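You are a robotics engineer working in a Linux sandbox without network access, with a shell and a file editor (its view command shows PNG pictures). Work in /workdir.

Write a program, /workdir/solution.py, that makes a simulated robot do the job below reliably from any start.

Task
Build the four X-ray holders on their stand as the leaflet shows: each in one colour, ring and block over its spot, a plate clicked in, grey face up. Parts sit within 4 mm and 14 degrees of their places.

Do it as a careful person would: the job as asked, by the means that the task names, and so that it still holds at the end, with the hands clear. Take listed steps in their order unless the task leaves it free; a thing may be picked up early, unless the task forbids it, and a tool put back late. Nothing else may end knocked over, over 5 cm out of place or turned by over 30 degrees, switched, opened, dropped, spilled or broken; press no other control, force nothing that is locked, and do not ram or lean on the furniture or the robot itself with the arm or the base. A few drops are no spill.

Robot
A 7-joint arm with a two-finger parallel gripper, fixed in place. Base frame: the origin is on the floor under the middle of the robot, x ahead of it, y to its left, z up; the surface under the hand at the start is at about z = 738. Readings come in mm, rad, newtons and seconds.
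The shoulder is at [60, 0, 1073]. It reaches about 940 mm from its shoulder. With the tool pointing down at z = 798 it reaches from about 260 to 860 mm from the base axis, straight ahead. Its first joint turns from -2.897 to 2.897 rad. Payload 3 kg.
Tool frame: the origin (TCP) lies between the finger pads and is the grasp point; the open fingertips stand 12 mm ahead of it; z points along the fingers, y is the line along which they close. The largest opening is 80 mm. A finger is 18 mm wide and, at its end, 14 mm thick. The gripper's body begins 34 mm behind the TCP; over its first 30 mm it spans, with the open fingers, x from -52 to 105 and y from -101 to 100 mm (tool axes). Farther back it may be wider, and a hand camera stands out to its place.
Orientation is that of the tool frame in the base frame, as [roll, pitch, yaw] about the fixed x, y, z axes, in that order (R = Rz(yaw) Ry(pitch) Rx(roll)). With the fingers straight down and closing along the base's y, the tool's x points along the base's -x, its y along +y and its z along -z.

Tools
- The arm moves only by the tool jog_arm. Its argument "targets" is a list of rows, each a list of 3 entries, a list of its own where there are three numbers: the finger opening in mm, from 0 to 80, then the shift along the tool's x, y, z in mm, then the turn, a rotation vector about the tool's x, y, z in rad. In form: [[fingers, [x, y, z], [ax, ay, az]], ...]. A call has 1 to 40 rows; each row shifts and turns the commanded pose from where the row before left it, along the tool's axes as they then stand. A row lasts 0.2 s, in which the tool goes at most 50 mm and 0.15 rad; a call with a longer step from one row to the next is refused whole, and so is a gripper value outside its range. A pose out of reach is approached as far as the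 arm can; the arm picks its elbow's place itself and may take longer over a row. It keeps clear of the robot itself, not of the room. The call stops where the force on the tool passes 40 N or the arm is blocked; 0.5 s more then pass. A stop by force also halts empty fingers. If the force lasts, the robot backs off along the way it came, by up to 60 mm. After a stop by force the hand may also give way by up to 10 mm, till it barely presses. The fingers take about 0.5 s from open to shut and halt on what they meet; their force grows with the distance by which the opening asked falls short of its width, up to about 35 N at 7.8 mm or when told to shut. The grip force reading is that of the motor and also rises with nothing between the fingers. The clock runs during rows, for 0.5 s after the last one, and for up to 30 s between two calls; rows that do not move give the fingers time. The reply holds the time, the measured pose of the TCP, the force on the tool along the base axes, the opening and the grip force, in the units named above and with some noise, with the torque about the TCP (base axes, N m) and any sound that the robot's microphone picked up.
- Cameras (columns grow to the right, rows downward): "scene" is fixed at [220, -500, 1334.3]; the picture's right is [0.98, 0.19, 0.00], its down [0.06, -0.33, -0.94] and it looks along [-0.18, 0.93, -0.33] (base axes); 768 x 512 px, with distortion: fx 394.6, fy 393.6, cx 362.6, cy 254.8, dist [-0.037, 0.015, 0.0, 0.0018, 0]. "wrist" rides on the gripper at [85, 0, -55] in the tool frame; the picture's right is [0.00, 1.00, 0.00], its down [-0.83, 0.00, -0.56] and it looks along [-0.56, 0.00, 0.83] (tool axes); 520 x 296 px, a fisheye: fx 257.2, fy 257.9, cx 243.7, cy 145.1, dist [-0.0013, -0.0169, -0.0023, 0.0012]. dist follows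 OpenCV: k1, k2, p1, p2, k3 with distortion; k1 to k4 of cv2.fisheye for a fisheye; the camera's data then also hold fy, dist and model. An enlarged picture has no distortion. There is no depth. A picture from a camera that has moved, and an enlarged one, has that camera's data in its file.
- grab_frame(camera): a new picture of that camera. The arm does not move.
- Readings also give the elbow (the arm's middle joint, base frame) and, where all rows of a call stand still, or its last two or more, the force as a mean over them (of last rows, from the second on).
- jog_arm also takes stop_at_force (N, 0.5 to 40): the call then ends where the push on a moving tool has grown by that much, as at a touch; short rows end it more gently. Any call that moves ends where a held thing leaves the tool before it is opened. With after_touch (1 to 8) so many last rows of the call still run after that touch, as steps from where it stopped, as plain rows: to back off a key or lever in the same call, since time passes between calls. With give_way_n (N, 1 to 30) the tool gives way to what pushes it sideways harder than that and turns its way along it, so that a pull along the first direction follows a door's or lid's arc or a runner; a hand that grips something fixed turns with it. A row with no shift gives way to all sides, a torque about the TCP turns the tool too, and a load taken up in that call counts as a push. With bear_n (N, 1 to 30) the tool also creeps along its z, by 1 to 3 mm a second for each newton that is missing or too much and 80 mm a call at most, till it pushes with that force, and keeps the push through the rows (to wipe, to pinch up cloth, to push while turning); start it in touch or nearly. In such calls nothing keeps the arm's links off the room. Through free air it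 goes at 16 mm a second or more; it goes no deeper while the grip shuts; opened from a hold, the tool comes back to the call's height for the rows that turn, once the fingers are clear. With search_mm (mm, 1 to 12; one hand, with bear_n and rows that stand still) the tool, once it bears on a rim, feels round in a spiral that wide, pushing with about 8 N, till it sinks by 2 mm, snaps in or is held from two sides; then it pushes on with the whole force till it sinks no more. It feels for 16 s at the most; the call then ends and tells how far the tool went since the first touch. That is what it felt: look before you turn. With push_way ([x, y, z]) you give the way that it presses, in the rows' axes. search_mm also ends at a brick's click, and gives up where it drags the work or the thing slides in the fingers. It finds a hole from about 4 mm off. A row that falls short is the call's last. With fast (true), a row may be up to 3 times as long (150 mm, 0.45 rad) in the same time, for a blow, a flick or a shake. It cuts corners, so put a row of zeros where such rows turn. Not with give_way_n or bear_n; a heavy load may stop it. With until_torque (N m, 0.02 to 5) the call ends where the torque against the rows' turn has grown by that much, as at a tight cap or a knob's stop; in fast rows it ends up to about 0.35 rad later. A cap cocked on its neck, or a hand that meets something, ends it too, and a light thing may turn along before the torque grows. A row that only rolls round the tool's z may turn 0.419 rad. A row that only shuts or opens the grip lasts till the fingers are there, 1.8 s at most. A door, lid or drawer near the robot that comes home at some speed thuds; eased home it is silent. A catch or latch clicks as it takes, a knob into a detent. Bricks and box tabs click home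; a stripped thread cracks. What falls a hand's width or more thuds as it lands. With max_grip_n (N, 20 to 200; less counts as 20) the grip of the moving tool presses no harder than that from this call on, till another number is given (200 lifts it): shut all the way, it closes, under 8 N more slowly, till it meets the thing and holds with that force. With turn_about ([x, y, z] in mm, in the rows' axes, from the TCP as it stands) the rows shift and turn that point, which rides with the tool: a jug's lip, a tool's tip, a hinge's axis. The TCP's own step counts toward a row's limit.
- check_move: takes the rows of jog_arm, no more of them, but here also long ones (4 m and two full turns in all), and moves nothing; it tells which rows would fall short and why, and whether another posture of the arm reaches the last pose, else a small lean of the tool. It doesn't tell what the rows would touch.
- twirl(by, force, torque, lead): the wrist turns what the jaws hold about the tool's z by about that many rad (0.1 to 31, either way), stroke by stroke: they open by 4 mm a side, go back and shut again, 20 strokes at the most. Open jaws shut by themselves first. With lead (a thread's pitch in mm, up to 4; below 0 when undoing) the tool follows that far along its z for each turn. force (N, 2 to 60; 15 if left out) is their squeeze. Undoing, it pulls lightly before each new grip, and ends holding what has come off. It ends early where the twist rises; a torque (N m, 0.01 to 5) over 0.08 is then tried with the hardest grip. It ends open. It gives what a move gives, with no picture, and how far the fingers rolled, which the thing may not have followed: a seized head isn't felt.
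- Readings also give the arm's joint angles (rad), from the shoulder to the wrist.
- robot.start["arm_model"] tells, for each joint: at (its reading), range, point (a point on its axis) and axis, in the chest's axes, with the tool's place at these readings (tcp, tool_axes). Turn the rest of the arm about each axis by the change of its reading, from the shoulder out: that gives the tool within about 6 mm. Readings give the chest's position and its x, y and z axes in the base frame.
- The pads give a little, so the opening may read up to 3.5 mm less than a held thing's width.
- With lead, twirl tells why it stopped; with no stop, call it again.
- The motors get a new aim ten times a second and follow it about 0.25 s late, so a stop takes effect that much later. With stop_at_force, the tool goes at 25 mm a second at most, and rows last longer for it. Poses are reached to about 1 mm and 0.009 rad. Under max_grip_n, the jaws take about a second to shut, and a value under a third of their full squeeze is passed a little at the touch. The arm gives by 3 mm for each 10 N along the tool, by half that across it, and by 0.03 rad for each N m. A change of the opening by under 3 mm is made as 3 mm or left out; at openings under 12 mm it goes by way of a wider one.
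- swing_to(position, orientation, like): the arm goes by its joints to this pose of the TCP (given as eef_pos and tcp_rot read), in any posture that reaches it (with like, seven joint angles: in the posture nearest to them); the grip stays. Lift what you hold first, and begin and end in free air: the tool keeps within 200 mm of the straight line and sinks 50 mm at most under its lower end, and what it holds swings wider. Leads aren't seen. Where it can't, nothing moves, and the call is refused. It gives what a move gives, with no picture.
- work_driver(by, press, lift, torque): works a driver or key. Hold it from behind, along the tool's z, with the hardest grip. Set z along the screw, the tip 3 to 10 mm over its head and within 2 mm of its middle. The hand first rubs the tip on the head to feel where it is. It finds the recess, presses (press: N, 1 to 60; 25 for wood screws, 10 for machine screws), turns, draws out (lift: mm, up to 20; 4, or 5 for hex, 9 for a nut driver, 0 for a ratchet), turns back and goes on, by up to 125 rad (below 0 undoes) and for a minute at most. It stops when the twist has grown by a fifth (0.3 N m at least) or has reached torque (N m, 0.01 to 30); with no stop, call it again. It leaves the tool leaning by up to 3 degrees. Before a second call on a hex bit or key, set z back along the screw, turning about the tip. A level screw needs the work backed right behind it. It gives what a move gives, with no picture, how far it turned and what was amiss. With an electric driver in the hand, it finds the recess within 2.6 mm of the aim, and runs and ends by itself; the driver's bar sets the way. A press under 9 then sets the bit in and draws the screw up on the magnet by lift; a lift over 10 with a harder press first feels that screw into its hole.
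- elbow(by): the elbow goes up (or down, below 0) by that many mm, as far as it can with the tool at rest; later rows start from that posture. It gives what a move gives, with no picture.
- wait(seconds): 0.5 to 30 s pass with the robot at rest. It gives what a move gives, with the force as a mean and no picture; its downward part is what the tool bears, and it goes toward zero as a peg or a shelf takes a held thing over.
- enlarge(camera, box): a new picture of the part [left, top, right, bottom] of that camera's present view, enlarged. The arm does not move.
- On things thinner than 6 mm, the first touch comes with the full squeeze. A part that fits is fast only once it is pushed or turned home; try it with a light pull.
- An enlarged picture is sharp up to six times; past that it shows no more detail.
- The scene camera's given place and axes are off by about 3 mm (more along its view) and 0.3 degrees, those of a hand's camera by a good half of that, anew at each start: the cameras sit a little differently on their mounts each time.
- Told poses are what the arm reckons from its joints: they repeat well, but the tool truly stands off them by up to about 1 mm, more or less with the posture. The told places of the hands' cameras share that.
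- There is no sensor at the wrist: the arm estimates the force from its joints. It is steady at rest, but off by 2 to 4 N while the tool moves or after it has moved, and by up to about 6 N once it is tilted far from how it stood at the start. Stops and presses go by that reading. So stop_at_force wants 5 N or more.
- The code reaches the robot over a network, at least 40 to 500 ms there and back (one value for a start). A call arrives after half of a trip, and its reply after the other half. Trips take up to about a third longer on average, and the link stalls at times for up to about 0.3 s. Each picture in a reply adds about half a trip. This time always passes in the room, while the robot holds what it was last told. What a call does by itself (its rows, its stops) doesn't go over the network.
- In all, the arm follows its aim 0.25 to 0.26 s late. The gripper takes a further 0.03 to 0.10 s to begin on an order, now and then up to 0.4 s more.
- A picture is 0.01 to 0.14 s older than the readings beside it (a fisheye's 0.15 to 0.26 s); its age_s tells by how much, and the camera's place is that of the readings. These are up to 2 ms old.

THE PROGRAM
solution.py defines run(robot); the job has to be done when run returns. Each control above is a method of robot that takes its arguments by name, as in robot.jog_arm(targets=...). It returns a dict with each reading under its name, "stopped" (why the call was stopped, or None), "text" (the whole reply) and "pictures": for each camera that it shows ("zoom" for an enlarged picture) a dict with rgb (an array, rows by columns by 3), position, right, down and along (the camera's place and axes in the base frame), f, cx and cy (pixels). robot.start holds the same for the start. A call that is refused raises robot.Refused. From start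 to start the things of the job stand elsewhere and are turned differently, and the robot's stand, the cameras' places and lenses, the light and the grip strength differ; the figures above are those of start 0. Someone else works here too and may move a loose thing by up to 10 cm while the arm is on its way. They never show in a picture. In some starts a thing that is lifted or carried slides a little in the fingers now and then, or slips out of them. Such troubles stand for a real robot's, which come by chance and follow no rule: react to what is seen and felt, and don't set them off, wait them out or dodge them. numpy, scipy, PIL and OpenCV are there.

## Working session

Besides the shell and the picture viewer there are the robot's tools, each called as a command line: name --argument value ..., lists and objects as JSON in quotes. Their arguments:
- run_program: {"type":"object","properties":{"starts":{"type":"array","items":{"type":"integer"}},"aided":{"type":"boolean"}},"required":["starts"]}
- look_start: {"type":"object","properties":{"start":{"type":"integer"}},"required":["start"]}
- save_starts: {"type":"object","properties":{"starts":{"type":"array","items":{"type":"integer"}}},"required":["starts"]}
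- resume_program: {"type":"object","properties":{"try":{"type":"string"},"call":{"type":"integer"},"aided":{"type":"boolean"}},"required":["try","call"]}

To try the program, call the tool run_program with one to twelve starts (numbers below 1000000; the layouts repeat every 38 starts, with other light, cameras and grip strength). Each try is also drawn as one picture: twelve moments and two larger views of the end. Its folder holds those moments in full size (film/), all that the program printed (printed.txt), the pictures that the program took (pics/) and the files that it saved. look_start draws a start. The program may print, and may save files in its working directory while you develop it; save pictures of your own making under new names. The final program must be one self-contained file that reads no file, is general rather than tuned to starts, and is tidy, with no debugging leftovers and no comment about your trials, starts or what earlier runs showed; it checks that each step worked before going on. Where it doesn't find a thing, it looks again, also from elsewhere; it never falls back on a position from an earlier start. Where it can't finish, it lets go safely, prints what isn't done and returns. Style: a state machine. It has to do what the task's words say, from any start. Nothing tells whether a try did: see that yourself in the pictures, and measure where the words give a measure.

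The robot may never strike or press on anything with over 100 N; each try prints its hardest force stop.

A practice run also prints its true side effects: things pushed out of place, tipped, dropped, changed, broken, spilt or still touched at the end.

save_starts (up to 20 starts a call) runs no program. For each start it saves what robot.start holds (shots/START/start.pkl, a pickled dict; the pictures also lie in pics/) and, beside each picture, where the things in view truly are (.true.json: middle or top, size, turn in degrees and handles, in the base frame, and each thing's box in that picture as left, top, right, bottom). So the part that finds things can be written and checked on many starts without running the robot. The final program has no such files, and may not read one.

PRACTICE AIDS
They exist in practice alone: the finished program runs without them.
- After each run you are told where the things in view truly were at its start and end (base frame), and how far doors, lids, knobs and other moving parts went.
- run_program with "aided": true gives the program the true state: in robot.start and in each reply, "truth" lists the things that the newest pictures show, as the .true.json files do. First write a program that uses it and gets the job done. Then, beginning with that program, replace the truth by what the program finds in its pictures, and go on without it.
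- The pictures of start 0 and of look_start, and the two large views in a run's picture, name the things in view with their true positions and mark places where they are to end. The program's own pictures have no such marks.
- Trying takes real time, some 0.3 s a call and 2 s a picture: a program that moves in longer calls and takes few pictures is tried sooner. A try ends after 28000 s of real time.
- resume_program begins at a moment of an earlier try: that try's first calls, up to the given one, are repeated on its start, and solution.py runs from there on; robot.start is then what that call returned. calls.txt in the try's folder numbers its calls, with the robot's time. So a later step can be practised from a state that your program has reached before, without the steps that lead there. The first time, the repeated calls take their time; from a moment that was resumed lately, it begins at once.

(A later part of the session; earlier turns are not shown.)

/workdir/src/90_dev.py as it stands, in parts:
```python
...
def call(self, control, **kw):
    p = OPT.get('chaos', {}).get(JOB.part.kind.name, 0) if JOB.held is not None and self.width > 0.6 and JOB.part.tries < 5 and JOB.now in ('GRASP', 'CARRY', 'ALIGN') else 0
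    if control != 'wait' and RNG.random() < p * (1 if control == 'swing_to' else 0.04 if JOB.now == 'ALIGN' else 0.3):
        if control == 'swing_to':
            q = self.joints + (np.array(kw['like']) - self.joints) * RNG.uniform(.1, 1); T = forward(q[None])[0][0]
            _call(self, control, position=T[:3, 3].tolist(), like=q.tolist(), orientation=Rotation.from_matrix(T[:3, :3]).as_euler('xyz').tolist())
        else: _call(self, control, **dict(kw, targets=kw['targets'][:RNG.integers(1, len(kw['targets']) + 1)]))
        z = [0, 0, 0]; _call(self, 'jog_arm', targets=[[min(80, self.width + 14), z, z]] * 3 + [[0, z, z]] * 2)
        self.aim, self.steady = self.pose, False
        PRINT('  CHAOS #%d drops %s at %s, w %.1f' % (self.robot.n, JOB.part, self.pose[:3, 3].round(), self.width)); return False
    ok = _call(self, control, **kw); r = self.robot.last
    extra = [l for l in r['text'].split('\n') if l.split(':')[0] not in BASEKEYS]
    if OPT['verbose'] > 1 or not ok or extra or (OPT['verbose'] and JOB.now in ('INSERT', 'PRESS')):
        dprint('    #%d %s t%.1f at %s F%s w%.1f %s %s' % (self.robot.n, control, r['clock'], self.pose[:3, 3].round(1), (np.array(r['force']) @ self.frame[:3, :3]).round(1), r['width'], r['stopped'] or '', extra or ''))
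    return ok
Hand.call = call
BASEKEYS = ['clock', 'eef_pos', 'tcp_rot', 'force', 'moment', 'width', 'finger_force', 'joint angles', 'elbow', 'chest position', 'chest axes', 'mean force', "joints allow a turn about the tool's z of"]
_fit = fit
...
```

View /workdir/tmp/a.png

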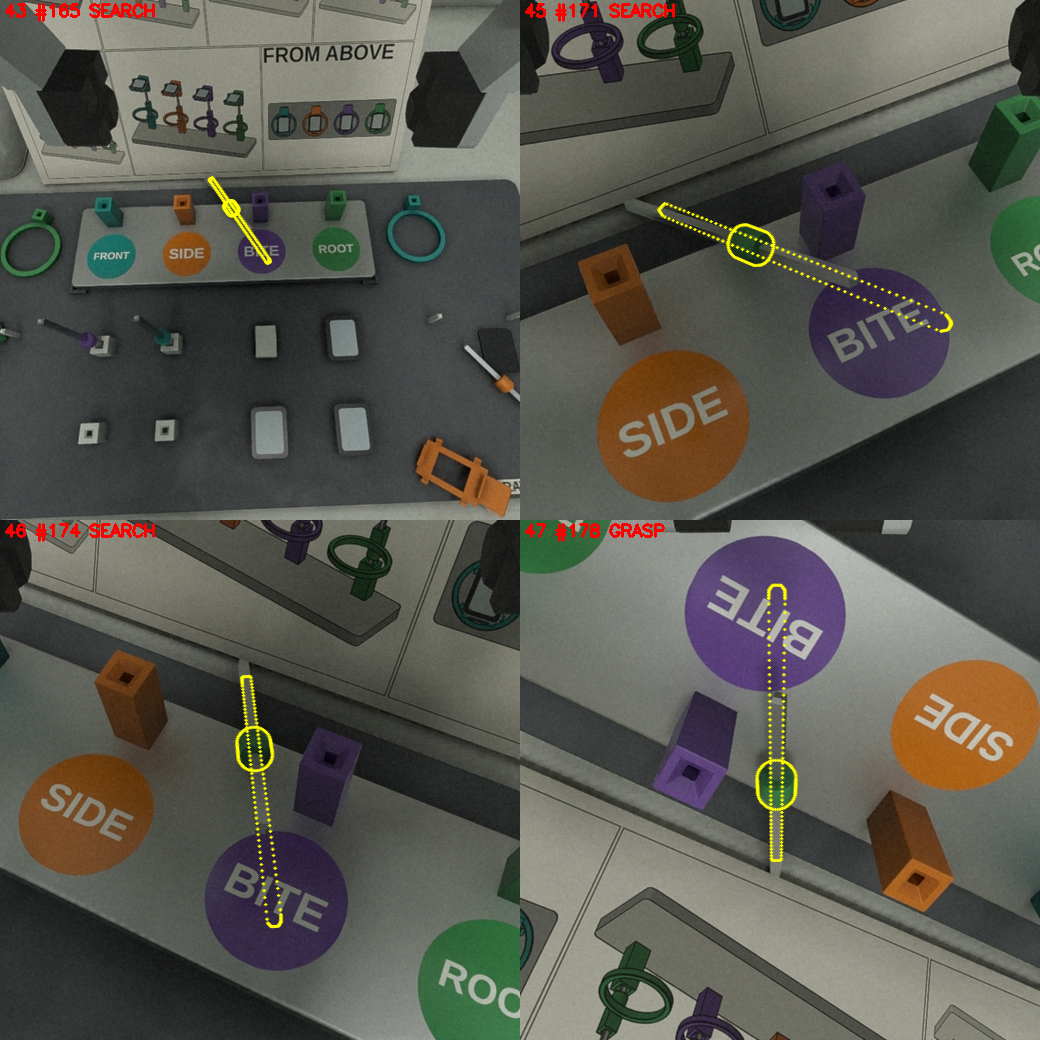

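```bash
cd /workdir && grep -n "PLAN, the purple holder's plate" -B12 -A75 runs/024_start4/detail.txt | cut -c1-220 | grep -v "^[0-9]*-INSERT\|^[0-9]*-CARRY\|^[0-9]*-RECOVER" | head -90; grep -n "force" runs/024_start4/detail.txt | cut -c1-250 | head
```

```text
895-    fit light plate pics [215] x3 share 0.65 n14 [ 113.5  -212.41   10.54] r[-0.1  0.  -0.9]
896-    fit light plate pics [215, 214] x2 share 0.86 n79 [ 113.38 -214.91    7.93] r[-0.4  0.5  0. ]
897-    fit dark plate pics [215] x12 share 0.74 n208 [ 168.61 -231.32    5.72] r[ 33.1 176.   -6.8]
898-    fit dark plate pics [215, 214] x8 share 0.63 n416 [ 170.82 -229.49    0.73] r[ -32.  -176.6    1.9]
899-    fit light plate pics [214] x3 share 0.82 n56 [ 112.93 -215.19    9.28] r[-0.2  0.2 -0.2]
900-    fit dark plate pics [214] x12 share 0.67 n208 [ 170.49 -229.46    1.43] r[ -31.9 -176.1    0.7]
901-    fit light plate pics [216, 217] x1 share 0.56 n298 [ 113.14 -215.13    8.21] r[-1.3  2.7 -0.6]
902-    fit light plate pics [217] x15 share 1.00 n70 [ 124.12 -197.73  -25.03] r[  -5.9    7.7 -177.9]
903-    fit light plate pics [217, 216] x15 share 0.68 n172 [ 116.59 -210.94   -0.83] r[ -13.1   -0.1 -179.3]
904-    fit light plate pics [216] x15 share 1.00 n95 [ 126.42 -210.51  -16.32] r[-23.5   4.5 177.1]
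905-PLAN the purple holder's plate calls 961-961 t1497 cpu 1.5
906-    pick cost 600.3 opening 57 tilt 2 pad [-8.  0. -8.] dir [0. 0. 1.] tumble True
907:!! PLAN, the purple holder's plate: there is no room to grip it
908-    #962 jog_arm t1501.2 at [ 100.8 -236.4  137.8] F[-1.3 -0.2  1.5] w80.2  ['stops so far: 1, the hardest at 40 N']
909-    #963 jog_arm t1502.2 at [ 102.5 -234.2  168.2] F[ 0.3  0.5 -0.7] w80.2  ['stops so far: 1, the hardest at 40 N']
911-    #964 swing_to t1505.0 at [ 120.9 -235.9  129.7] F[-1.  -0.4  0.8] w80.2  ['stops so far: 1, the hardest at 40 N']
912-    #965 jog_arm t1506.4 at [ 120.7 -235.9  129.5] F[-0.9 -0.2  0.7] w80.2  ['stops so far: 1, the hardest at 40 N']
913-    #967 swing_to t1509.6 at [ 139.2 -223.6  129.7] F[-0.4  1.3 -0.5] w80.2  ['stops so far: 1, the hardest at 40 N']
914-    #968 jog_arm t1511.0 at [ 139.  -223.7  129.7] F[-0.6  1.3 -0.5] w80.2  ['stops so far: 1, the hardest at 40 N']
915-LOCATE the purple holder's plate calls 963-969 t1511 cpu 3.4
916-    fit light plate pics [218, 219] x1 share 0.42 n264 [ 113.1  -212.49    0.84] r[ -12.4   -4.5 -179.3]
917-    fit light plate pics [219] x13 share 0.88 n154 [ 133.75 -222.4    41.26] r[-19.4 -33.1  78.1]
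918-    fit dark plate pics [219] x2 share 0.00 n181 [ 123.17 -217.48   23.92] r[84.1 56.7 74.1]
919-    fit light plate pics [219, 218] x13 share 0.69 n228 [ 113.22 -211.72   -0.62] r[-5.2  0.2  0.6]
920-    fit light plate pics [218] x15 share 0.80 n147 [ 117.68 -221.44   23.47] r[ 62.2 -19.7 -97.6]
921-PLAN the purple holder's plate calls 969-969 t1511 cpu 0.3
922-    pick cost 34.4 opening 47 tilt 1 pad [0.  7.1 8.8] dir [ 0.    0.1  -0.99] tumble False
923-    #970 swing_to t1514.7 at [ 113.3 -204.3   55.3] F[-1.1  0.8  0.2] w80.2  ['stops so far: 1, the hardest at 40 N']
924-    #971 jog_arm t1516.7 at [ 113.4 -204.    55.3] F[-1.1  0.8 -0. ] w48.3  ['stops so far: 1, the hardest at 40 N']
925-GRASP the purple holder's plate calls 969-972 t1517 cpu 0.1
926-    fit light plate pics [220] x1 share 0.34 n82 [ 113.25 -211.75   -0.62] r[-5.2  0.2  0.6]
927-!! GRASP, the purple holder's plate: it has moved
928-    #973 jog_arm t1518.3 at [ 113.4 -204.1   55.3] F[-1.1  0.8 -0. ] w58.1  ['stops so far: 1, the hardest at 40 N']
929-    #974 jog_arm t1519.3 at [ 113.4 -205.4   85.2] F[ 0.7 -0.7 -0.6] w58.1  ['stops so far: 1, the hardest at 40 N']
931-    #975 swing_to t1522.8 at [  88.  -216.   129.9] F[-0.   1.   0.5] w58.1  ['stops so far: 1, the hardest at 40 N']
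932-    #976 jog_arm t1524.4 at [  88.5 -216.   129.9] F[-0.2  1.2  1.1] w80.2  ['stops so far: 1, the hardest at 40 N']
933-    #978 swing_to t1527.5 at [ 101.  -234.2  129.7] F[-1.7 -0.2  0.5] w80.2  ['stops so far: 1, the hardest at 40 N']
934-    #979 jog_arm t1528.9 at [ 100.9 -234.1  129.6] F[-1.7 -0.1  0.6] w80.2  ['stops so far: 1, the hardest at 40 N']
935-LOCATE the purple holder's plate calls 974-980 t1529 cpu 3.2
936-    fit light plate pics [221, 222] x1 share 0.49 n192 [ 115.19 -211.79    2.94] r[-5.2  4.  -1.9]
937-    fit light plate pics [222] x15 share 0.99 n74 [ 124.93 -197.16  -25.28] r[  -5.9    8.1 -177.7]
938-    fit light plate pics [222, 221] x14 share 0.60 n255 [ 116.04 -210.93    0.84] r[-0.4  5.9 -0. ]
939-    fit light plate pics [221] x15 share 1.00 n74 [ 126.87 -210.85  -16.37] r[-25.    4.7 176.8]
940-    fit dark plate pics [222, 221] x1 share 0.09 n416 [  91.73 -215.03   48.41] r[-66.5 -76.5  71.7]
941-    TRUTH [ 171.2 -230.7    0.7] tilt 180 mine None
942-    TRUTH [-117.8  -38.1  149.6] tilt 2 mine None
943-    TRUTH [ 116.4 -133.5    9.7] tilt 0 mine None
944-    TRUTH [-38.9 -38.2 149.7] tilt 2 mine None
945-    #981 swing_to t1531.8 at [ 100.3 -282.2  311.2] F[-1.2 -0.1  0.6] w80.2  ['stops so far: 1, the hardest at 40 N']
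946-    #982 jog_arm t1533.2 at [ 100.4 -281.9  311. ] F[-1.1 -0.4  0.6] w80.2  ['stops so far: 1, the hardest at 40 N']
947-    #984 swing_to t1536.6 at [ 159.2 -266.8  310.5] F[-0.3 -0.1 -0.4] w80.2  ['stops so far: 1, the hardest at 40 N']
948-    #985 jog_arm t1538.0 at [ 159.  -266.7  310.5] F[-0.3  0.2 -0.5] w80.2  ['stops so far: 1, the hardest at 40 N']
949-    #987 swing_to t1540.9 at [  29.8 -164.6  155.3] F[ 0.2 -0.2  2.3] w80.2  ['stops so far: 1, the hardest at 40 N']
950-    #988 jog_arm t1542.3 at [  29.4 -164.6  155.1] F[-0.1 -0.6  2.3] w80.2  ['stops so far: 1, the hardest at 40 N']
951-    #990 swing_to t1544.4 at [  51.8 -166.1  155. ] F[-1.8 -0.7 -0.5] w80.2  ['stops so far: 1, the hardest at 40 N']
952-    #991 jog_arm t1545.8 at [  51.6 -166.1  154.9] F[-1.8 -0.7 -0.6] w80.2  ['stops so far: 1, the hardest at 40 N']
953-    #993 swing_to t1549.0 at [  31.1 -163.5  152.3] F[ 0.3 -0.3  1.3] w80.2  ['stops so far: 1, the hardest at 40 N']
954-    #994 jog_arm t1550.4 at [  31.2 -163.4  152.4] F[0.3 0.4 1.1] w80.2  ['stops so far: 1, the hardest at 40 N']
955-    #996 swing_to t1552.5 at [  52.5 -164.7  151.9] F[-1.3 -0.7  1.9] w80.2  ['stops so far: 1, the hardest at 40 N']
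956-    #997 jog_arm t1553.9 at [  52.4 -164.6  152.1] F[-1.3 -0.4  1.9] w80.2  ['stops so far: 1, the hardest at 40 N']
957-    #999 swing_to t1556.8 at [-224.1 -186.6  311. ] F[0.4 0.2 1.1] w80.2  ['stops so far: 1, the hardest at 40 N']
958-    #1000 jog_arm t1558.2 at [-223.3 -187.   310.9] F[0.2 0.3 1.3] w80.2  ['stops so far: 1, the hardest at 40 N']
959-    #1002 swing_to t1560.1 at [-223.3 -187.1  310.9] F[0.3 0.3 1.2] w80.2  ['stops so far: 1, the hardest at 40 N']
960-    #1003 jog_arm t1561.5 at [-223.3 -187.1  310.9] F[0.3 0.4 1.2] w80.2  ['stops so far: 1, the hardest at 40 N']
961-    #1005 swing_to t1562.5 at [-223.3 -187.1  310.9] F[0.4 0.3 1.2] w80.2  ['stops so far: 1, the hardest at 40 N']
962-    #1006 jog_arm t1563.9 at [-223.3 -187.1  310.9] F[0.2 0.3 1.1] w80.2  ['stops so far: 1, the hardest at 40 N']
963-    #1008 swing_to t1567.0 at [-189.7   19.5  300.6] F[ 0.2  0.9 -0.2] w80.2  ['stops so far: 1, the hardest at 40 N']
964-    #1009 jog_arm t1568.4 at [-189.6   19.5  300.4] F[ 0.3  0.9 -0.1] w80.2  ['stops so far: 1, the hardest at 40 N']
965-    #1011 swing_to t1570.9 at [-93.4  37.4 301. ] F[ 0.3 -0.1  0.3] w80.2  ['stops so far: 1, the hardest at 40 N']
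966-    #1012 jog_arm t1572.3 at [-93.5  37.3 300.9] F[ 0.2 -0.2  0.3] w80.2  ['stops so far: 1, the hardest at 40 N']
967-    #1014 swing_to t1573.7 at [-93.5  37.3 300.9] F[ 0.1 -0.2  0.2] w80.2  ['stops so far: 1, the hardest at 40 N']
968-    #1015 jog_arm t1575.1 at [-93.5  37.3 300.9] F[ 0.2 -0.2  0.2] w80.2  ['stops so far: 1, the hardest at 40 N']
969-    #1017 swing_to t1576.1 at [-93.5  37.3 300.9] F[ 0.3 -0.2  0.1] w80.2  ['stops so far: 1, the hardest at 40 N']
970-    #1018 jog_arm t1577.5 at [-93.5  37.3 300.9] F[ 0.2 -0.2  0.3] w80.2  ['stops so far: 1, the hardest at 40 N']
971-    #1020 swing_to t1580.6 at [ 224.4 -186.9  310.8] F[ 0.6 -1.3  1.7] w80.2  ['stops so far: 1, the hardest at 40 N']
972-    #1021 jog_arm t1582.7 at [ 225.7 -187.9  311.1] F[ 0.8 -0.9  1.9] w80.2  ['stops so far: 1, the hardest at 40 N']
973-    #1023 swing_to t1585.6 at [ 286.5 -182.1  310.7] F[-2.1 -1.2  0.6] w80.2  ['stops so far: 1, the hardest at 40 N']
974-    #1024 jog_arm t1587.0 at [ 286.5 -182.1  310.9] F[-2.3 -1.2  0.6] w80.2  ['stops so far: 1, the hardest at 40 N']
975-    #1026 swing_to t1589.8 at [  56.6 -176.4  204.4] F[-0.2 -0.7  1.7] w80.2  ['stops so far: 1, the hardest at 40 N']
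976-    #1027 jog_arm t1591.2 at [  56.9 -176.4  204.3] F[-0.3 -0.5  1.6] w80.2  ['stops so far: 1, the hardest at 40 N']
977-    #1029 swing_to t1593.3 at [  78.4 -178.1  204.2] F[-0.6  0.8  0.6] w80.2  ['stops so far: 1, the hardest at 40 N']
978-    #1030 jog_arm t1594.7 at [  78.2 -178.2  204. ] F[-0.3  0.9  0.5] w80.2  ['stops so far: 1, the hardest at 40 N']
979-    #1032 swing_to t1597.4 at [  99.5 -236.8  139.6] F[-1.2 -0.2  0.5] w80.2  ['stops so far: 1, the hardest at 40 N']
980-    #1033 jog_arm t1598.8 at [  99.6 -236.4  139.9] F[-1.1 -0.   0.6] w80.2  ['stops so far: 1, the hardest at 40 N']
981-    #1035 swing_to t1600.9 at [ 121.  -240.1  139.9] F[-0.1  0.3  0.2] w80.2  ['stops so far: 1, the hardest at 40 N']
982-    #1036 jog_arm t1602.3 at [ 120.9 -239.9  139.8] F[-0.2  0.4  0.2] w80.2  ['stops so far: 1, the hardest at 40 N']
92:    #143 jog_arm t251.3 at [ 261.  -178.4   15.3] F[ 0.2 -1.9  0.3] w12.2 stopped in row 8: the force on the tool changed by as much as was asked; the commanded pose now lies on the row's line, as far along as the tool got ["stopped in row 8: the 
469:    #654 jog_arm t1059.1 at [ 218.8 -206.9   29.2] F[ 0.3 -0.3  0.4] w21.7 stopped in row 8: the force on the tool passed its limit at 40 N (the readings are from after the stop); the commanded pose is now the measured one ['stops so far: 1, the 
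794:    #886 jog_arm t1392.9 at [-117.9  -38.5  158.4] F[-0.4  2.2  1. ] w32.3 stopped in row 4: the force on the tool changed by as much as was asked; the commanded pose now lies on the row's line, as far along as the tool got ['stops so far: 1, the
880:    #947 jog_arm t1474.8 at [ 178.  -232.5   13.1] F[-0.9 -0.3  0.7] w42.2 stopped in row 8: the force on the tool changed by as much as was asked; the commanded pose now lies on the row's line, as far along as the tool got ['stops so far: 1, the
1084:    #1089 jog_arm t1683.8 at [ 151.7 -232.9   12.4] F[-0.4  0.5  1.9] w47.9 stopped in row 11: the force on the tool changed by as much as was asked; the commanded pose now lies on the row's line, as far along as the tool got ['stops so far: 1, 
1102:    #1101 jog_arm t1704.9 at [ 152.1 -233.3   12.2] F[ 0.  -0.5  2. ] w46.0 stopped in row 10: the force on the tool changed by as much as was asked; the commanded pose now lies on the row's line, as far along as the tool got ['stops so far: 1, 
```

```bash
cd /workdir && sed -i "s/^BASEKEYS = \[/BASEKEYS = ['stops so far', /; s/if l.split(':')\[0\] not in BASEKEYS\]/if l.split(':')[0] not in BASEKEYS and not l.startswith('stopped')]/" src/90_dev.py; grep -v "  \['stops so far: 1, the hardest at 40 N'\]" runs/024_start4/detail.txt > tmp/d4.txt; grep -n "#654" -B12 -A12 tmp/d4.txt | cut -c1-200; grep -n "#947" -B22 -A6 tmp/d4.txt | cut -c1-200; ./py show.py 024_start4 210-215 3 0.8
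```

```text
457-INSERT the teal holder's ring calls 627-630 t1022 cpu 0.0
458-VERIFY the teal holder's ring calls 630-637 t1031 cpu 0.3
459-    fit teal arm pics [146, 147] x1 share 0.84 n193 [-116.98   -0.2    14.01] r[ 0.5 -0.  -0. ]
460-    fit teal ring pics [146, 147] x1 share 0.96 n413 [-117.29   -0.34   66.85] r[2.4 0.2 0.1]
461-    TRUTH [-115.7  -31.2   74.6] tilt 3 mine [-117.2  -31.2   74.5]
462-LOCATE the orange holder's block calls 637-643 t1039 cpu 0.2
463-    fit orange block pics [148, 149] x1 share 0.99 n521 [ 232.96 -273.72    3.18] r[  16.5  -30.8 -119.3]
464-    TRUTH [ 205.7 -255.5    5.7] tilt 29 mine [ 205.1 -256.     6.6]
465-PLAN the orange holder's block calls 643-643 t1039 cpu 1.9
466-    pick cost 8.3 opening 36 tilt 1 pad [ 0.   2.8 24. ] dir [ 0.   -0.5  -0.87] tumble True
467-GRASP the orange holder's block calls 643-649 t1051 cpu 0.1
468-    fit orange block pics [150] x1 share 1.00 n219 [ 233.23 -273.45    3.09] r[  16.6  -30.9 -119.1]
469:    #654 jog_arm t1059.1 at [ 218.8 -206.9   29.2] F[ 0.3 -0.3  0.4] w21.7 stopped in row 8: the force on the tool passed its limit at 40 N (the readings are from after the stop); the commanded po
470-LAY_DOWN the orange holder's block calls 649-656 t1062 cpu 0.2
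471-    fit orange block pics [151] x1 share 1.00 n52 [ 232.64 -273.67   37.94] r[  17.   -31.7 -118.9]
472-LOCATE the purple holder's block calls 656-662 t1072 cpu 0.2
473-    fit purple block pics [152, 153] x1 share 0.95 n533 [-225.13 -217.62    2.14] r[ 27.8  -7.1 -28.1]
474-    TRUTH [-240.5 -246.7    5.6] tilt 29 mine [-241.  -246.6    5.8]
475-PLAN the purple holder's block calls 662-662 t1072 cpu 0.3
476-    pick cost 5.8 opening 36 tilt 34 pad [ 0.   0.6 24.5] dir [ 0.    0.1  -0.99] tumble False
477-!!   CHAOS #669 drops the purple holder's block at [-231. -229.   52.], w 0.0
478-GRASP the purple holder's block calls 662-669 t1086 cpu 0.1
479-    fit purple block pics [154] x1 share 0.87 n252 [-224.94 -217.88    2.04] r[ 27.8  -7.1 -28.1]
480-!! GRASP, the purple holder's block: the arm stopped on its way
481-RECOVER the purple holder's block calls 669-671 t1088 cpu 0.0
635-SEARCH the purple holder's plate calls 907-916 t1430 cpu 1.6
636-    fit light plate pics [205] x65 share 1.00 n154 [  40.16 -154.69   63.79] r[ 63.  -32.7 -91.7]
637-    fit dark plate pics [205] x16 share 1.00 n208 [ 266.47 -147.48    1.58] r[  -2.5 -179.5    0.1]
638-    fit dark plate pics [206, 207] x1 share 0.99 n416 [ 267.86 -145.81    0.35] r[  -2.2 -179.9    1.3]
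639-    TRUTH [ 268.5 -147.4    0.7] tilt 180 mine [ 267.9 -145.8    0.3]
640-PLAN the purple holder's plate calls 916-916 t1430 cpu 1.1
641-    pick cost 598.1 opening 47 tilt 1 pad [  0. -20.  -8.] dir [0. 0. 1.] tumble True
642-GRASP the purple holder's plate calls 916-922 t1441 cpu 0.1
643-    fit dark plate pics [208] x1 share 1.00 n208 [ 267.74 -145.4     0.38] r[  -2.2 -179.9    1.5]
644-LAY_DOWN the purple holder's plate calls 922-930 t1451 cpu 0.1
645-    fit dark plate pics [209] x1 share 1.00 n148 [ 267.79 -144.42   34.69] r[  3.2 179.8  -0.9]
646-LOCATE the purple holder's plate calls 930-936 t1458 cpu 0.8
647-    fit dark plate pics [210, 211] x1 share 0.69 n416 [ 188.72 -231.52    1.24] r[ 29.1 176.   -1.8]
648-    fit light plate pics [211] x3 share 0.00 n0 [  40.  -213.    10.4] r[0. 0. 0.]
649-    fit light plate pics [210] x3 share 0.00 n0 [  40.  -213.    10.4] r[0. 0. 0.]
650-    fit dark plate pics [210] x12 share 0.76 n208 [ 189.11 -231.3     0.47] r[176.4 -30.    0.6]
651-    fit dark plate pics [211, 210] x3 share 0.69 n416 [ 188.72 -231.52    1.24] r[176.4 -29.2   2.6]
652-    TRUTH [ 189.5 -232.5    0.7] tilt 180 mine [ 188.7 -231.5    1.2]
653-PLAN the purple holder's plate calls 936-936 t1458 cpu 1.4
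654-    pick cost 600.3 opening 57 tilt 2 pad [-8.  0. -8.] dir [0. 0. 1.] tumble True
655-GRASP the purple holder's plate calls 936-942 t1469 cpu 0.1
656-    fit dark plate pics [212] x1 share 0.67 n208 [ 188.55 -231.48    1.24] r[ 29.1 175.9  -1.8]
657:    #947 jog_arm t1474.8 at [ 178.  -232.5   13.1] F[-0.9 -0.3  0.7] w42.2 stopped in row 8: the force on the tool changed by as much as was asked; the commanded pose now lies on the row's line, a
658-LAY_DOWN the purple holder's plate calls 942-949 t1477 cpu 0.1
659-    fit dark plate pics [213] x1 share 0.94 n136 [ 188.97 -231.63   35.64] r[ 28.6 175.9  -1.8]
660-LOCATE the purple holder's plate calls 949-961 t1497 cpu 4.5
661-    fit dark plate pics [214, 215] x1 share 0.63 n416 [ 170.82 -229.49    0.72] r[ -32.  -176.7    1.9]
662-    fit light plate pics [215] x3 share 0.65 n14 [ 113.5  -212.41   10.54] r[-0.1  0.  -0.9]
663-    fit light plate pics [215, 214] x2 share 0.86 n79 [ 113.38 -214.91    7.93] r[-0.4  0.5  0. ]
```

View /workdir/tmp/a.png

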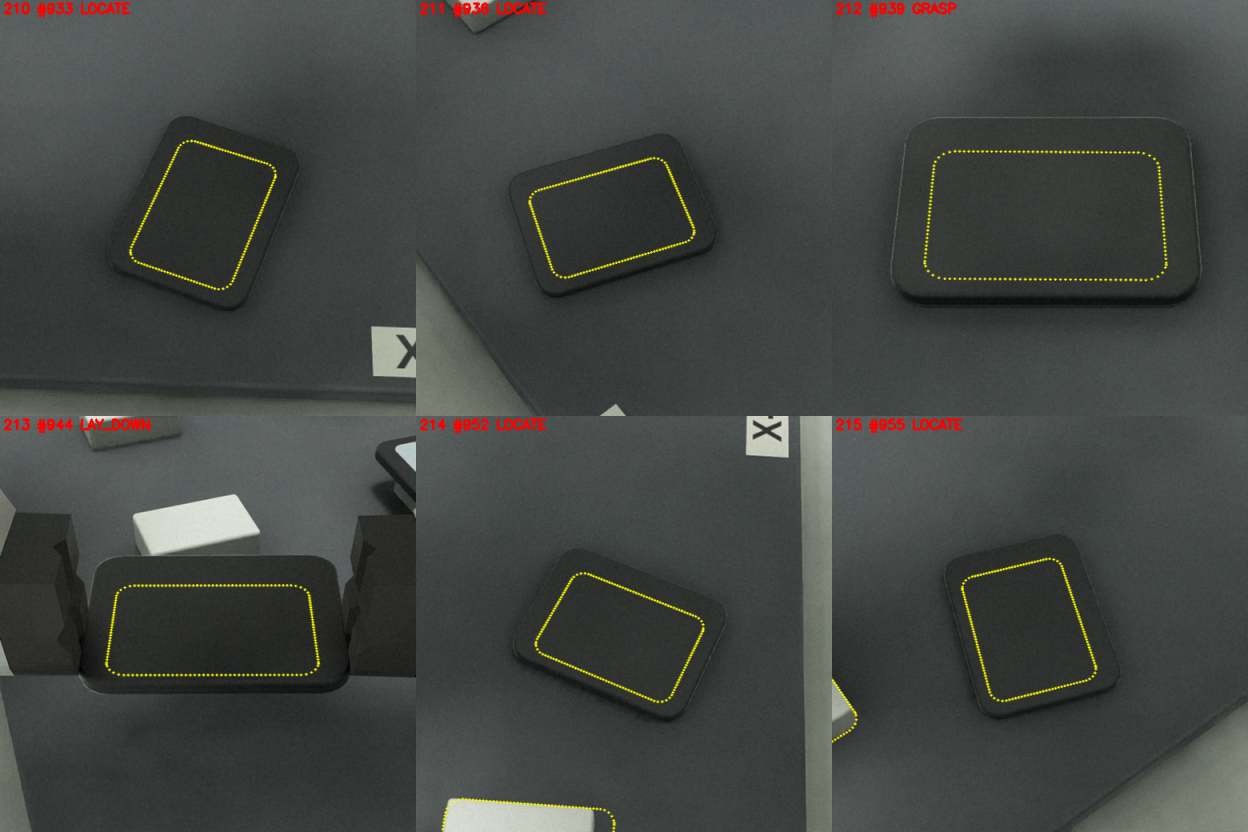

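```bash
cd /workdir && f=runs/024_start5/detail.txt; grep -n "CHAOS #210" -A50 $f | cut -c1-170; echo ......; grep -n "CHAOS #368" -A75 $f | cut -c1-170
```

```text
137:!!   CHAOS #210 drops the purple holder's arm at [ 38.  -1. 187.], w 0.0
138-CARRY the purple holder's arm calls 206-210 t308 cpu 0.1
139-!! CARRY, the purple holder's arm: the arm stopped on its way
140-RECOVER the purple holder's arm calls 210-212 t310 cpu 0.0
141-LOCATE the purple holder's arm calls 212-212 t310 cpu 0.0
142-    TRUTH [41.5  0.6 75.2] tilt 0 mine None
143-SEARCH the purple holder's arm calls 212-242 t354 cpu 2.5
144-    fit purple arm pics [52] x9 share 0.44 n68 [ -49.99 -132.96   -0.01] r[-0.1  0.1  0. ]
145-    fit purple arm pics [53] x4 share 0.49 n72 [ -49.99 -133.04    0.02] r[-0.1 -0.  -0. ]
146-    fit purple arm pics [54] x4 share 0.00 n0 [-115. -208.    0.] r[0. 0. 0.]
147-    fit purple arm pics [55] x9 share 0.34 n69 [ -50.24 -133.05    0.  ] r[-0.   0.1  0. ]
148-    fit purple arm pics [56] x4 share 0.39 n110 [ -49.99 -133.26   -0.06] r[-0.2  0.1 -0. ]
149-    fit purple arm pics [57] x4 share 0.47 n69 [ -50.04 -133.11   -0.02] r[-0.4  0.1 -0. ]
150-    fit purple arm pics [58] x4 share 0.00 n0 [-115. -208.    0.] r[0. 0. 0.]
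151-    fit purple arm pics [59] x4 share 0.00 n0 [ -50. -208.    0.] r[0. 0. 0.]
152-    fit purple arm pics [60] x4 share 0.00 n0 [-115. -208.    0.] r[0. 0. 0.]
153-    fit purple arm pics [61] x4 share 0.00 n0 [-115. -208.    0.] r[0. 0. 0.]
154-    TRUTH [41.5  0.6 75.2] tilt 0 mine None
155-!! SEARCH, the purple holder's arm: it is nowhere to be seen
156-RECOVER the purple holder's arm calls 242-244 t356 cpu 0.0
157-LOCATE the purple holder's arm calls 244-244 t356 cpu 0.0
158-    TRUTH [41.5  0.6 75.2] tilt 0 mine None
159-SEARCH the purple holder's arm calls 244-274 t401 cpu 2.5
160-    fit purple arm pics [62] x9 share 0.50 n70 [ -49.96 -132.96    0.01] r[-0.1 -0.   0. ]
161-    fit purple arm pics [63] x4 share 0.49 n70 [ -50.03 -133.01    0.04] r[-0.2 -0.  -0. ]
162-    fit purple arm pics [64] x4 share 0.00 n0 [-115. -208.    0.] r[0. 0. 0.]
163-    fit purple arm pics [65] x9 share 0.36 n68 [ -50.11 -133.02    0.  ] r[-0.   0.1  0. ]
164-    fit purple arm pics [66] x4 share 0.40 n97 [ -49.99 -133.23   -0.05] r[ 0.   0.2 -0. ]
165-    fit purple arm pics [67] x4 share 0.47 n69 [ -49.92 -132.87   -0.01] r[-0.3  0.1  0. ]
166-    fit purple arm pics [68] x4 share 0.00 n0 [-115. -208.    0.] r[0. 0. 0.]
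167-    fit purple arm pics [69] x4 share 0.00 n0 [ -50. -208.    0.] r[0. 0. 0.]
168-    fit purple arm pics [70] x4 share 0.00 n0 [-115. -208.    0.] r[0. 0. 0.]
169-    fit purple arm pics [71] x4 share 0.00 n0 [-115. -208.    0.] r[0. 0. 0.]
170-    TRUTH [41.5  0.6 75.2] tilt 0 mine None
171-!! SEARCH, the purple holder's arm: it is nowhere to be seen
172-RECOVER the purple holder's arm calls 274-276 t404 cpu 0.0
173-LOCATE the purple holder's arm calls 276-276 t404 cpu 0.0
174-    TRUTH [41.5  0.6 75.2] tilt 0 mine None
175-SEARCH the purple holder's arm calls 276-306 t446 cpu 2.6
176-    fit purple arm pics [72] x9 share 0.50 n69 [ -49.92 -132.85    0.  ] r[-0. -0.  0.]
177-    fit purple arm pics [73] x4 share 0.50 n61 [ -49.97 -133.04    0.  ] r[-0. -0.  0.]
178-    fit purple arm pics [74] x4 share 0.00 n0 [-115. -208.    0.] r[0. 0. 0.]
179-    fit purple arm pics [75] x9 share 0.42 n66 [ -50.31 -133.08    0.  ] r[-0.  0. -0.]
180-    fit purple arm pics [76] x4 share 0.37 n99 [ -49.97 -133.21   -0.02] r[-0.  0. -0.]
181-    fit purple arm pics [77] x4 share 0.47 n69 [ -49.89 -132.88   -0.03] r[-0.4  0.1  0. ]
182-    fit purple arm pics [78] x4 share 0.00 n0 [-115. -208.    0.] r[0. 0. 0.]
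183-    fit purple arm pics [79] x4 share 0.00 n0 [-115. -208.    0.] r[0. 0. 0.]
184-    fit purple arm pics [80] x4 share 0.00 n0 [-115. -208.    0.] r[0. 0. 0.]
185-    fit purple arm pics [81] x4 share 0.00 n0 [-115. -208.    0.] r[0. 0. 0.]
186-    TRUTH [41.5  0.6 75.2] tilt 0 mine None
187-!! SEARCH, the purple holder's arm: it is nowhere to be seen
......
229:!!   CHAOS #368 drops the teal holder's arm at [ 255. -197.  213.], w 0.0
230-CARRY the teal holder's arm calls 365-368 t550 cpu 1.0
231-!! CARRY, the teal holder's arm: the arm stopped on its way
232-RECOVER the teal holder's arm calls 368-370 t553 cpu 0.0
233-LOCATE the teal holder's arm calls 370-370 t553 cpu 0.0
234-    TRUTH [ 229.6 -166.5    4.2] tilt 93 mine None
235-SEARCH the teal holder's arm calls 370-385 t571 cpu 2.3
236-    fit teal arm pics [94] x9 share 0.86 n184 [ 184.36 -212.1     9.68] r[ 42.4 105.3  98.9]
237-    fit teal arm pics [95, 96] x1 share 0.35 n367 [ 186.83 -200.67  -18.61] r[ 42.2 104.2  99.4]
238-    fit teal arm pics [96] x9 share 0.83 n194 [ 190.92 -180.77  -32.05] r[25.9 29.  92.8]
239-    fit teal arm pics [96, 95] x10 share 0.83 n360 [ 185.07 -212.07    9.96] r[ 42.3 105.2  99. ]
240-    fit teal arm pics [95] x9 share 0.86 n179 [ 185.58 -211.72    9.17] r[ 42.  105.1  98.9]
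241-    fit teal arm pics [97, 98] x1 share 0.93 n360 [ 185.01 -212.1     9.98] r[ 42.3 105.1  99. ]
242-    TRUTH [ 229.6 -166.5    4.2] tilt 93 mine [ 228.1 -167.     6.2]
243-PLAN the teal holder's arm calls 385-385 t571 cpu 2.1
244-    pick cost 19.8 opening 18 tilt 3 pad [ 0.  -3.5 94. ] dir [ 0.  1. -0.] tumble True
245-    #389 jog_arm t582.7 at [ 250.4 -145.    12. ] F[ 1.6 -0.   3.8] w17.7 stopped in row 11: the force on the tool changed by as much as was asked; the commanded pose
246-GRASP the teal holder's arm calls 385-389 t583 cpu 0.1
247-    fit teal arm pics [99] x1 share 0.93 n198 [ 185.46 -212.5     9.87] r[-88.4  35.7 -33.5]
248-!! GRASP, the teal holder's arm: the fingers met something
249-RECOVER the teal holder's arm calls 389-391 t585 cpu 0.0
250-LOCATE the teal holder's arm calls 391-398 t595 cpu 1.6
251-    fit teal arm pics [100, 101] x1 share 0.80 n369 [ 184.88 -211.54    8.97] r[ 42.2 105.2  99. ]
252-    fit teal arm pics [101] x9 share 0.69 n195 [ 181.62 -192.87  -19.53] r[ 35.9  53.4 101.4]
253-    fit teal arm pics [101, 100] x10 share 0.80 n369 [ 184.86 -211.52    8.9 ] r[ 42.2 105.2  99.1]
254-    fit teal arm pics [100] x9 share 0.99 n178 [ 184.8  -211.74    9.65] r[ 42.3 105.2  99. ]
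255-    TRUTH [ 229.6 -166.5    4.2] tilt 93 mine [ 228.  -166.4    5.2]
256-PLAN the teal holder's arm calls 398-398 t595 cpu 2.1
257-    pick cost 19.5 opening 27 tilt 3 pad [ 0.  -3.5 47.1] dir [0.   0.99 0.1 ] tumble True
258-GRASP the teal holder's arm calls 398-404 t608 cpu 0.1
259-    fit teal arm pics [102] x1 share 0.92 n168 [ 185.27 -211.83    9.19] r[-88.4  35.6 -33.4]
260-LAY_DOWN the teal holder's arm calls 404-412 t621 cpu 1.4
261-    fit teal arm pics [103] x21 share 0.85 n91 [ 187.39 -209.24   60.28] r[-108.2   44.   -28. ]
262-LOCATE the teal holder's arm calls 412-418 t630 cpu 1.6
263-    fit teal arm pics [104, 105] x1 share 0.52 n406 [ 311.98 -264.19   20.08] r[-96.6 -19.2  14.2]
264-    fit teal arm pics [105] x9 share 0.86 n202 [ 315.08 -262.07   10.12] r[  22.3 -120.1 -111.8]
265-    fit teal arm pics [105, 104] x10 share 0.84 n406 [ 315.51 -261.72    9.19] r[  22.4 -119.8 -112. ]
266-    fit teal arm pics [104] x9 share 0.84 n204 [ 314.94 -261.46   10.2 ] r[  22.5 -119.4 -112.2]
267-    TRUTH [ 293.1 -204.     4.2] tilt 93 mine [ 292.9 -203.6    5. ]
268-PLAN the teal holder's arm calls 418-418 t630 cpu 0.9
269-    pick cost 47.4 opening 18 tilt 52 pad [ 0.  -9.9 68.5] dir [ 0.    0.67 -0.74] tumble False
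270-GRASP the teal holder's arm calls 418-424 t642 cpu 0.2
271-    fit teal arm pics [106] x1 share 0.90 n194 [ 315.24 -261.79    9.12] r[-92.7 -17.5  16.5]
272-    #425 jog_arm t644.0 at [ 288.8 -195.6  200.3] F[0.3 0.9 2.8] w0.0 stopped in row 5: the held thing left the tool; the commanded pose is now the measured one ['sto
273-CARRY the teal holder's arm calls 424-425 t644 cpu 0.4
274-!! CARRY, the teal holder's arm: the arm stopped on its way
275-RECOVER the teal holder's arm calls 425-427 t646 cpu 0.0
276-LOCATE the teal holder's arm calls 427-427 t646 cpu 0.0
277-    TRUTH [ 289.6 -177.3    4.2] tilt 93 mine None
278-SEARCH the teal holder's arm calls 427-442 t665 cpu 3.7
279-    fit teal arm pics [107] x9 share 0.79 n196 [ 304.05 -235.7    18.48] r[  17.8 -133.8 -104.5]
280-    fit teal arm pics [108, 109] x1 share 0.31 n399 [ 310.89 -226.6    -9.52] r[  18.9 -132.3 -104.2]
281-    fit teal arm pics [109] x9 share 0.77 n196 [ 307.87 -236.24    9.84] r[  19.5 -121.6 -113.5]
282-    fit teal arm pics [109, 108] x10 share 0.75 n399 [ 308.64 -236.02    9.66] r[  20.1 -120.8 -113.4]
283-    fit teal arm pics [108] x9 share 0.81 n202 [ 308.35 -236.19   10.41] r[  20.2 -121.  -113.3]
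284-    fit teal arm pics [110, 111] x1 share 0.81 n399 [ 308.57 -235.91    9.27] r[  20.1 -120.8 -113.5]
285-    fit teal arm pics [111] x9 share 0.78 n193 [ 286.06 -153.    -19.86] r[54.8  5.   9.3]
286-    fit teal arm pics [111, 110] x10 share 0.84 n399 [ 308.8  -235.27    8.02] r[  20.1 -120.7 -113.5]
287-    fit teal arm pics [110] x9 share 0.90 n202 [ 308.44 -235.98   10.06] r[  20.5 -120.8 -113.3]
288-    TRUTH [ 289.6 -177.3    4.2] tilt 93 mine [ 288.5 -176.3    4.2]
289-PLAN the teal holder's arm calls 442-442 t665 cpu 2.0
290-    pick cost 20.5 opening 27 tilt 2 pad [ 0.  -3.5 47.1] dir [0.   0.99 0.1 ] tumble True
291-GRASP the teal holder's arm calls 442-445 t672 cpu 0.1
292-    fit teal arm pics [112] x1 share 0.62 n196 [ 308.66 -235.3     8.06] r[-92.6 -15.3  14.6]
293-!! GRASP, the teal holder's arm: it has moved
294-RECOVER the teal holder's arm calls 445-447 t674 cpu 0.0
295-LOCATE the teal holder's arm calls 447-453 t682 cpu 1.6
296-    fit teal arm pics [113, 114] x1 share 0.84 n399 [ 309.   -235.44    8.36] r[  20.2 -120.5 -113.6]
297-    fit teal arm pics [114] x9 share 0.76 n193 [ 286.52 -153.06  -20.22] r[54.4  5.2  8.1]
298-    fit teal arm pics [114, 113] x10 share 0.80 n407 [ 312.25 -234.38    2.29] r[  23.3 -107.4 -119.3]
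299-    fit teal arm pics [113] x9 share 0.88 n202 [ 308.57 -236.09   10.11] r[  20.4 -120.8 -113.3]
300-    TRUTH [ 289.6 -177.3    4.2] tilt 93 mine [ 288.5 -176.5    4.7]
301-PLAN the teal holder's arm calls 453-453 t682 cpu 2.1
302-    pick cost 19.7 opening 27 tilt 3 pad [ 0.  -3.5 47.1] dir [0.   0.99 0.1 ] tumble True
303-GRASP the teal holder's arm calls 453-459 t694 cpu 0.1
304-    fit teal arm pics [115] x1 share 0.64 n196 [ 309.31 -235.34    8.34] r[-92.4 -15.5  14.9]
```

```bash
cd /workdir && f=runs/024_start5/detail.txt; grep -n "orange" $f | cut -c1-150 | sed -n '8,75p'
```

```text
27:    fit orange block pics [6, 7, 8] x1 share 0.96 n541 [ 159.84 -209.34    2.13] r[26.2 15.6 59.2]
37:    fit orange ring pics [9, 10] x1 share 0.96 n429 [-299.57   12.28   -0.1 ] r[-0.5  0.1  0.2]
41:    fit orange block pics [17, 18] x1 share 0.98 n531 [ 160.35 -208.5     2.37] r[26.4 15.1 59.2]
74:LOCATE the orange holder's arm calls 122-128 t192 cpu 0.3
75:    fit orange arm pics [36, 37] x1 share 0.99 n332 [ -49.66 -208.38   -0.2 ] r[-0.1 -0.   0. ]
77:PLAN the orange holder's arm calls 128-128 t192 cpu 0.9
79:GRASP the orange holder's arm calls 128-134 t202 cpu 0.1
80:    fit orange arm pics [38] x1 share 0.99 n174 [ -49.55 -208.3    -0.19] r[-0.1  0.  -0. ]
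81:CARRY the orange holder's arm calls 134-137 t207 cpu 0.2
82:ALIGN the orange holder's arm calls 137-142 t214 cpu 2.3
83:    fit orange arm pics [39] x75 share 0.82 n164 [-39.67  -3.21  58.62] r[-1.3  0.3 -0.1]
84:    fit orange socket pics [39] x1 share 1.00 n64 [-38.62   0.06   0.01] r[ 0.   0.  -0.1]
101:INSERT the orange holder's arm calls 142-156 t228 cpu 0.0
102:VERIFY the orange holder's arm calls 156-162 t236 cpu 0.2
103:    fit orange arm pics [40, 41] x1 share 0.95 n312 [-38.53  -0.01  13.97] r[ 0.   0.1 -0.1]
474:LOCATE the orange holder's ring calls 712-718 t1085 cpu 0.2
475:    fit orange ring pics [169, 170] x1 share 0.97 n428 [-299.87   12.51   -0.45] r[0.  0.5 0.2]
477:PLAN the orange holder's ring calls 718-718 t1085 cpu 0.4
479:GRASP the orange holder's ring calls 718-724 t1095 cpu 0.1
480:    fit orange ring pics [171] x1 share 1.00 n210 [-299.67   12.74   -0.35] r[0.  0.4 0.2]
481:CARRY the orange holder's ring calls 724-727 t1100 cpu 0.3
482:ALIGN the orange holder's ring calls 727-734 t1105 cpu 0.2
483:    fit orange ring pics [172] x1 share 0.92 n177 [-38.7    0.07 160.77] r[ 0.2  0.1 -0.6]
484:    fit orange arm pics [172] x1 share 0.87 n142 [-38.39  -0.04  13.98] r[-0.   0.1 -0.1]
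485:    fit orange ring pics [173] x1 share 0.93 n176 [-38.74   0.2  147.08] r[ 0.1  0.1 -0.2]
486:    fit orange arm pics [173] x1 share 0.90 n142 [-38.35  -0.13  13.96] r[-0.   0.  -0.1]
492:INSERT the orange holder's ring calls 734-737 t1111 cpu 0.0
493:VERIFY the orange holder's ring calls 737-744 t1120 cpu 0.4
494:    fit orange arm pics [174, 175] x1 share 0.93 n192 [-38.64  -0.05  13.96] r[ 0.4 -0.2 -0.1]
495:    fit orange ring pics [174, 175] x1 share 0.98 n416 [-38.95   0.01  66.69] r[ 2.3 -0.3 -0.1]
547:LOCATE the orange holder's block calls 814-820 t1221 cpu 0.2
548:    fit orange block pics [192, 193] x1 share 0.99 n531 [ 161.1  -210.32    2.97] r[26.4 14.8 57.2]
550:PLAN the orange holder's block calls 820-820 t1221 cpu 0.3
552:GRASP the orange holder's block calls 820-826 t1232 cpu 0.1
553:    fit orange block pics [194] x1 share 1.00 n252 [ 161.49 -210.32    2.65] r[26.4 14.8 57.2]
554:!!   CHAOS #829 drops the orange holder's block at [ 155. -184.  211.], w 0.0
555:CARRY the orange holder's block calls 826-829 t1238 cpu 1.0
556:!! CARRY, the orange holder's block: the arm stopped on its way
557:RECOVER the orange holder's block calls 829-831 t1240 cpu 0.0
558:LOCATE the orange holder's block calls 831-831 t1240 cpu 0.0
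560:SEARCH the orange holder's block calls 831-840 t1252 cpu 1.4
561:    fit orange block pics [195] x8 share 0.98 n261 [ 137.05 -192.09    2.78] r[26.3 14.1 54.8]
562:    fit orange block pics [196, 197] x1 share 0.96 n512 [ 137.48 -191.43    2.8 ] r[27.  13.9 54.6]
564:PLAN the orange holder's block calls 840-840 t1252 cpu 0.3
566:GRASP the orange holder's block calls 840-846 t1262 cpu 0.1
567:    fit orange block pics [198] x1 share 1.00 n241 [ 137.71 -191.81    2.61] r[27.  13.9 54.6]
568:!!   CHAOS #850 drops the orange holder's block at [-39.   3. 188.], w 0.0
569:CARRY the orange holder's block calls 846-850 t1270 cpu 0.8
570:!! CARRY, the orange holder's block: the arm stopped on its way
572:RECOVER the orange holder's block calls 850-852 t1273 cpu 0.0
573:LOCATE the orange holder's block calls 852-852 t1273 cpu 0.0
575:SEARCH the orange holder's block calls 852-910 t1364 cpu 13.1
576:    fit orange block pics [203] x16 share 0.54 n134 [-102.23   27.06   19.6 ] r[-16.6 -62.   29.3]
577:    fit orange block pics [205, 206] x1 share 0.01 n295 [-94.    21.68  30.57] r[-19.  -61.3  30.5]
578:    fit orange block pics [206] x16 share 0.32 n190 [-106.06    0.1    42.21] r[20.4 53.4 32.7]
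579:    fit orange block pics [205] x16 share 0.39 n105 [-77.77  42.93   4.06] r[  6.3   6.2 125.1]
580:    fit orange block pics [207] x8 share 0.53 n160 [-47.2   20.08  23.  ] r[-38.9  84.6 -41.3]
581:    fit orange block pics [209, 210] x1 share 0.04 n284 [-43.47  24.74  -7.13] r[-38.5  79.4 -39.1]
582:    fit orange block pics [210] x8 share 0.39 n120 [-16.14  45.97  13.93] r[-63.9  75.8  71.5]
583:    fit orange block pics [214] x8 share 0.55 n121 [ 9.25 54.73 35.33] r[54.1 31.6 70.6]
584:    fit orange block pics [216, 217] x1 share 0.18 n502 [-44.32   7.87 132.49] r[60.  30.7 79.7]
586:!! SEARCH, the orange holder's block: it is nowhere to be seen
587:RECOVER the orange holder's block calls 910-912 t1366 cpu 0.0
588:LOCATE the orange holder's block calls 912-912 t1366 cpu 0.0
590:SEARCH the orange holder's block calls 912-942 t1409 cpu 5.5
591:    fit orange block pics [221] x8 share 0.27 n173 [ -2.71 139.99  15.39] r[  3.8 -75.2 -25.4]
592:    fit orange block pics [222] x8 share 0.41 n186 [-21.66  60.88  52.22] r[ 88.6  50.2 -35.1]
593:    fit orange block pics [223] x8 share 0.32 n225 [-5.59  5.93 19.62] r[-88.3  12.2 -11.2]
```

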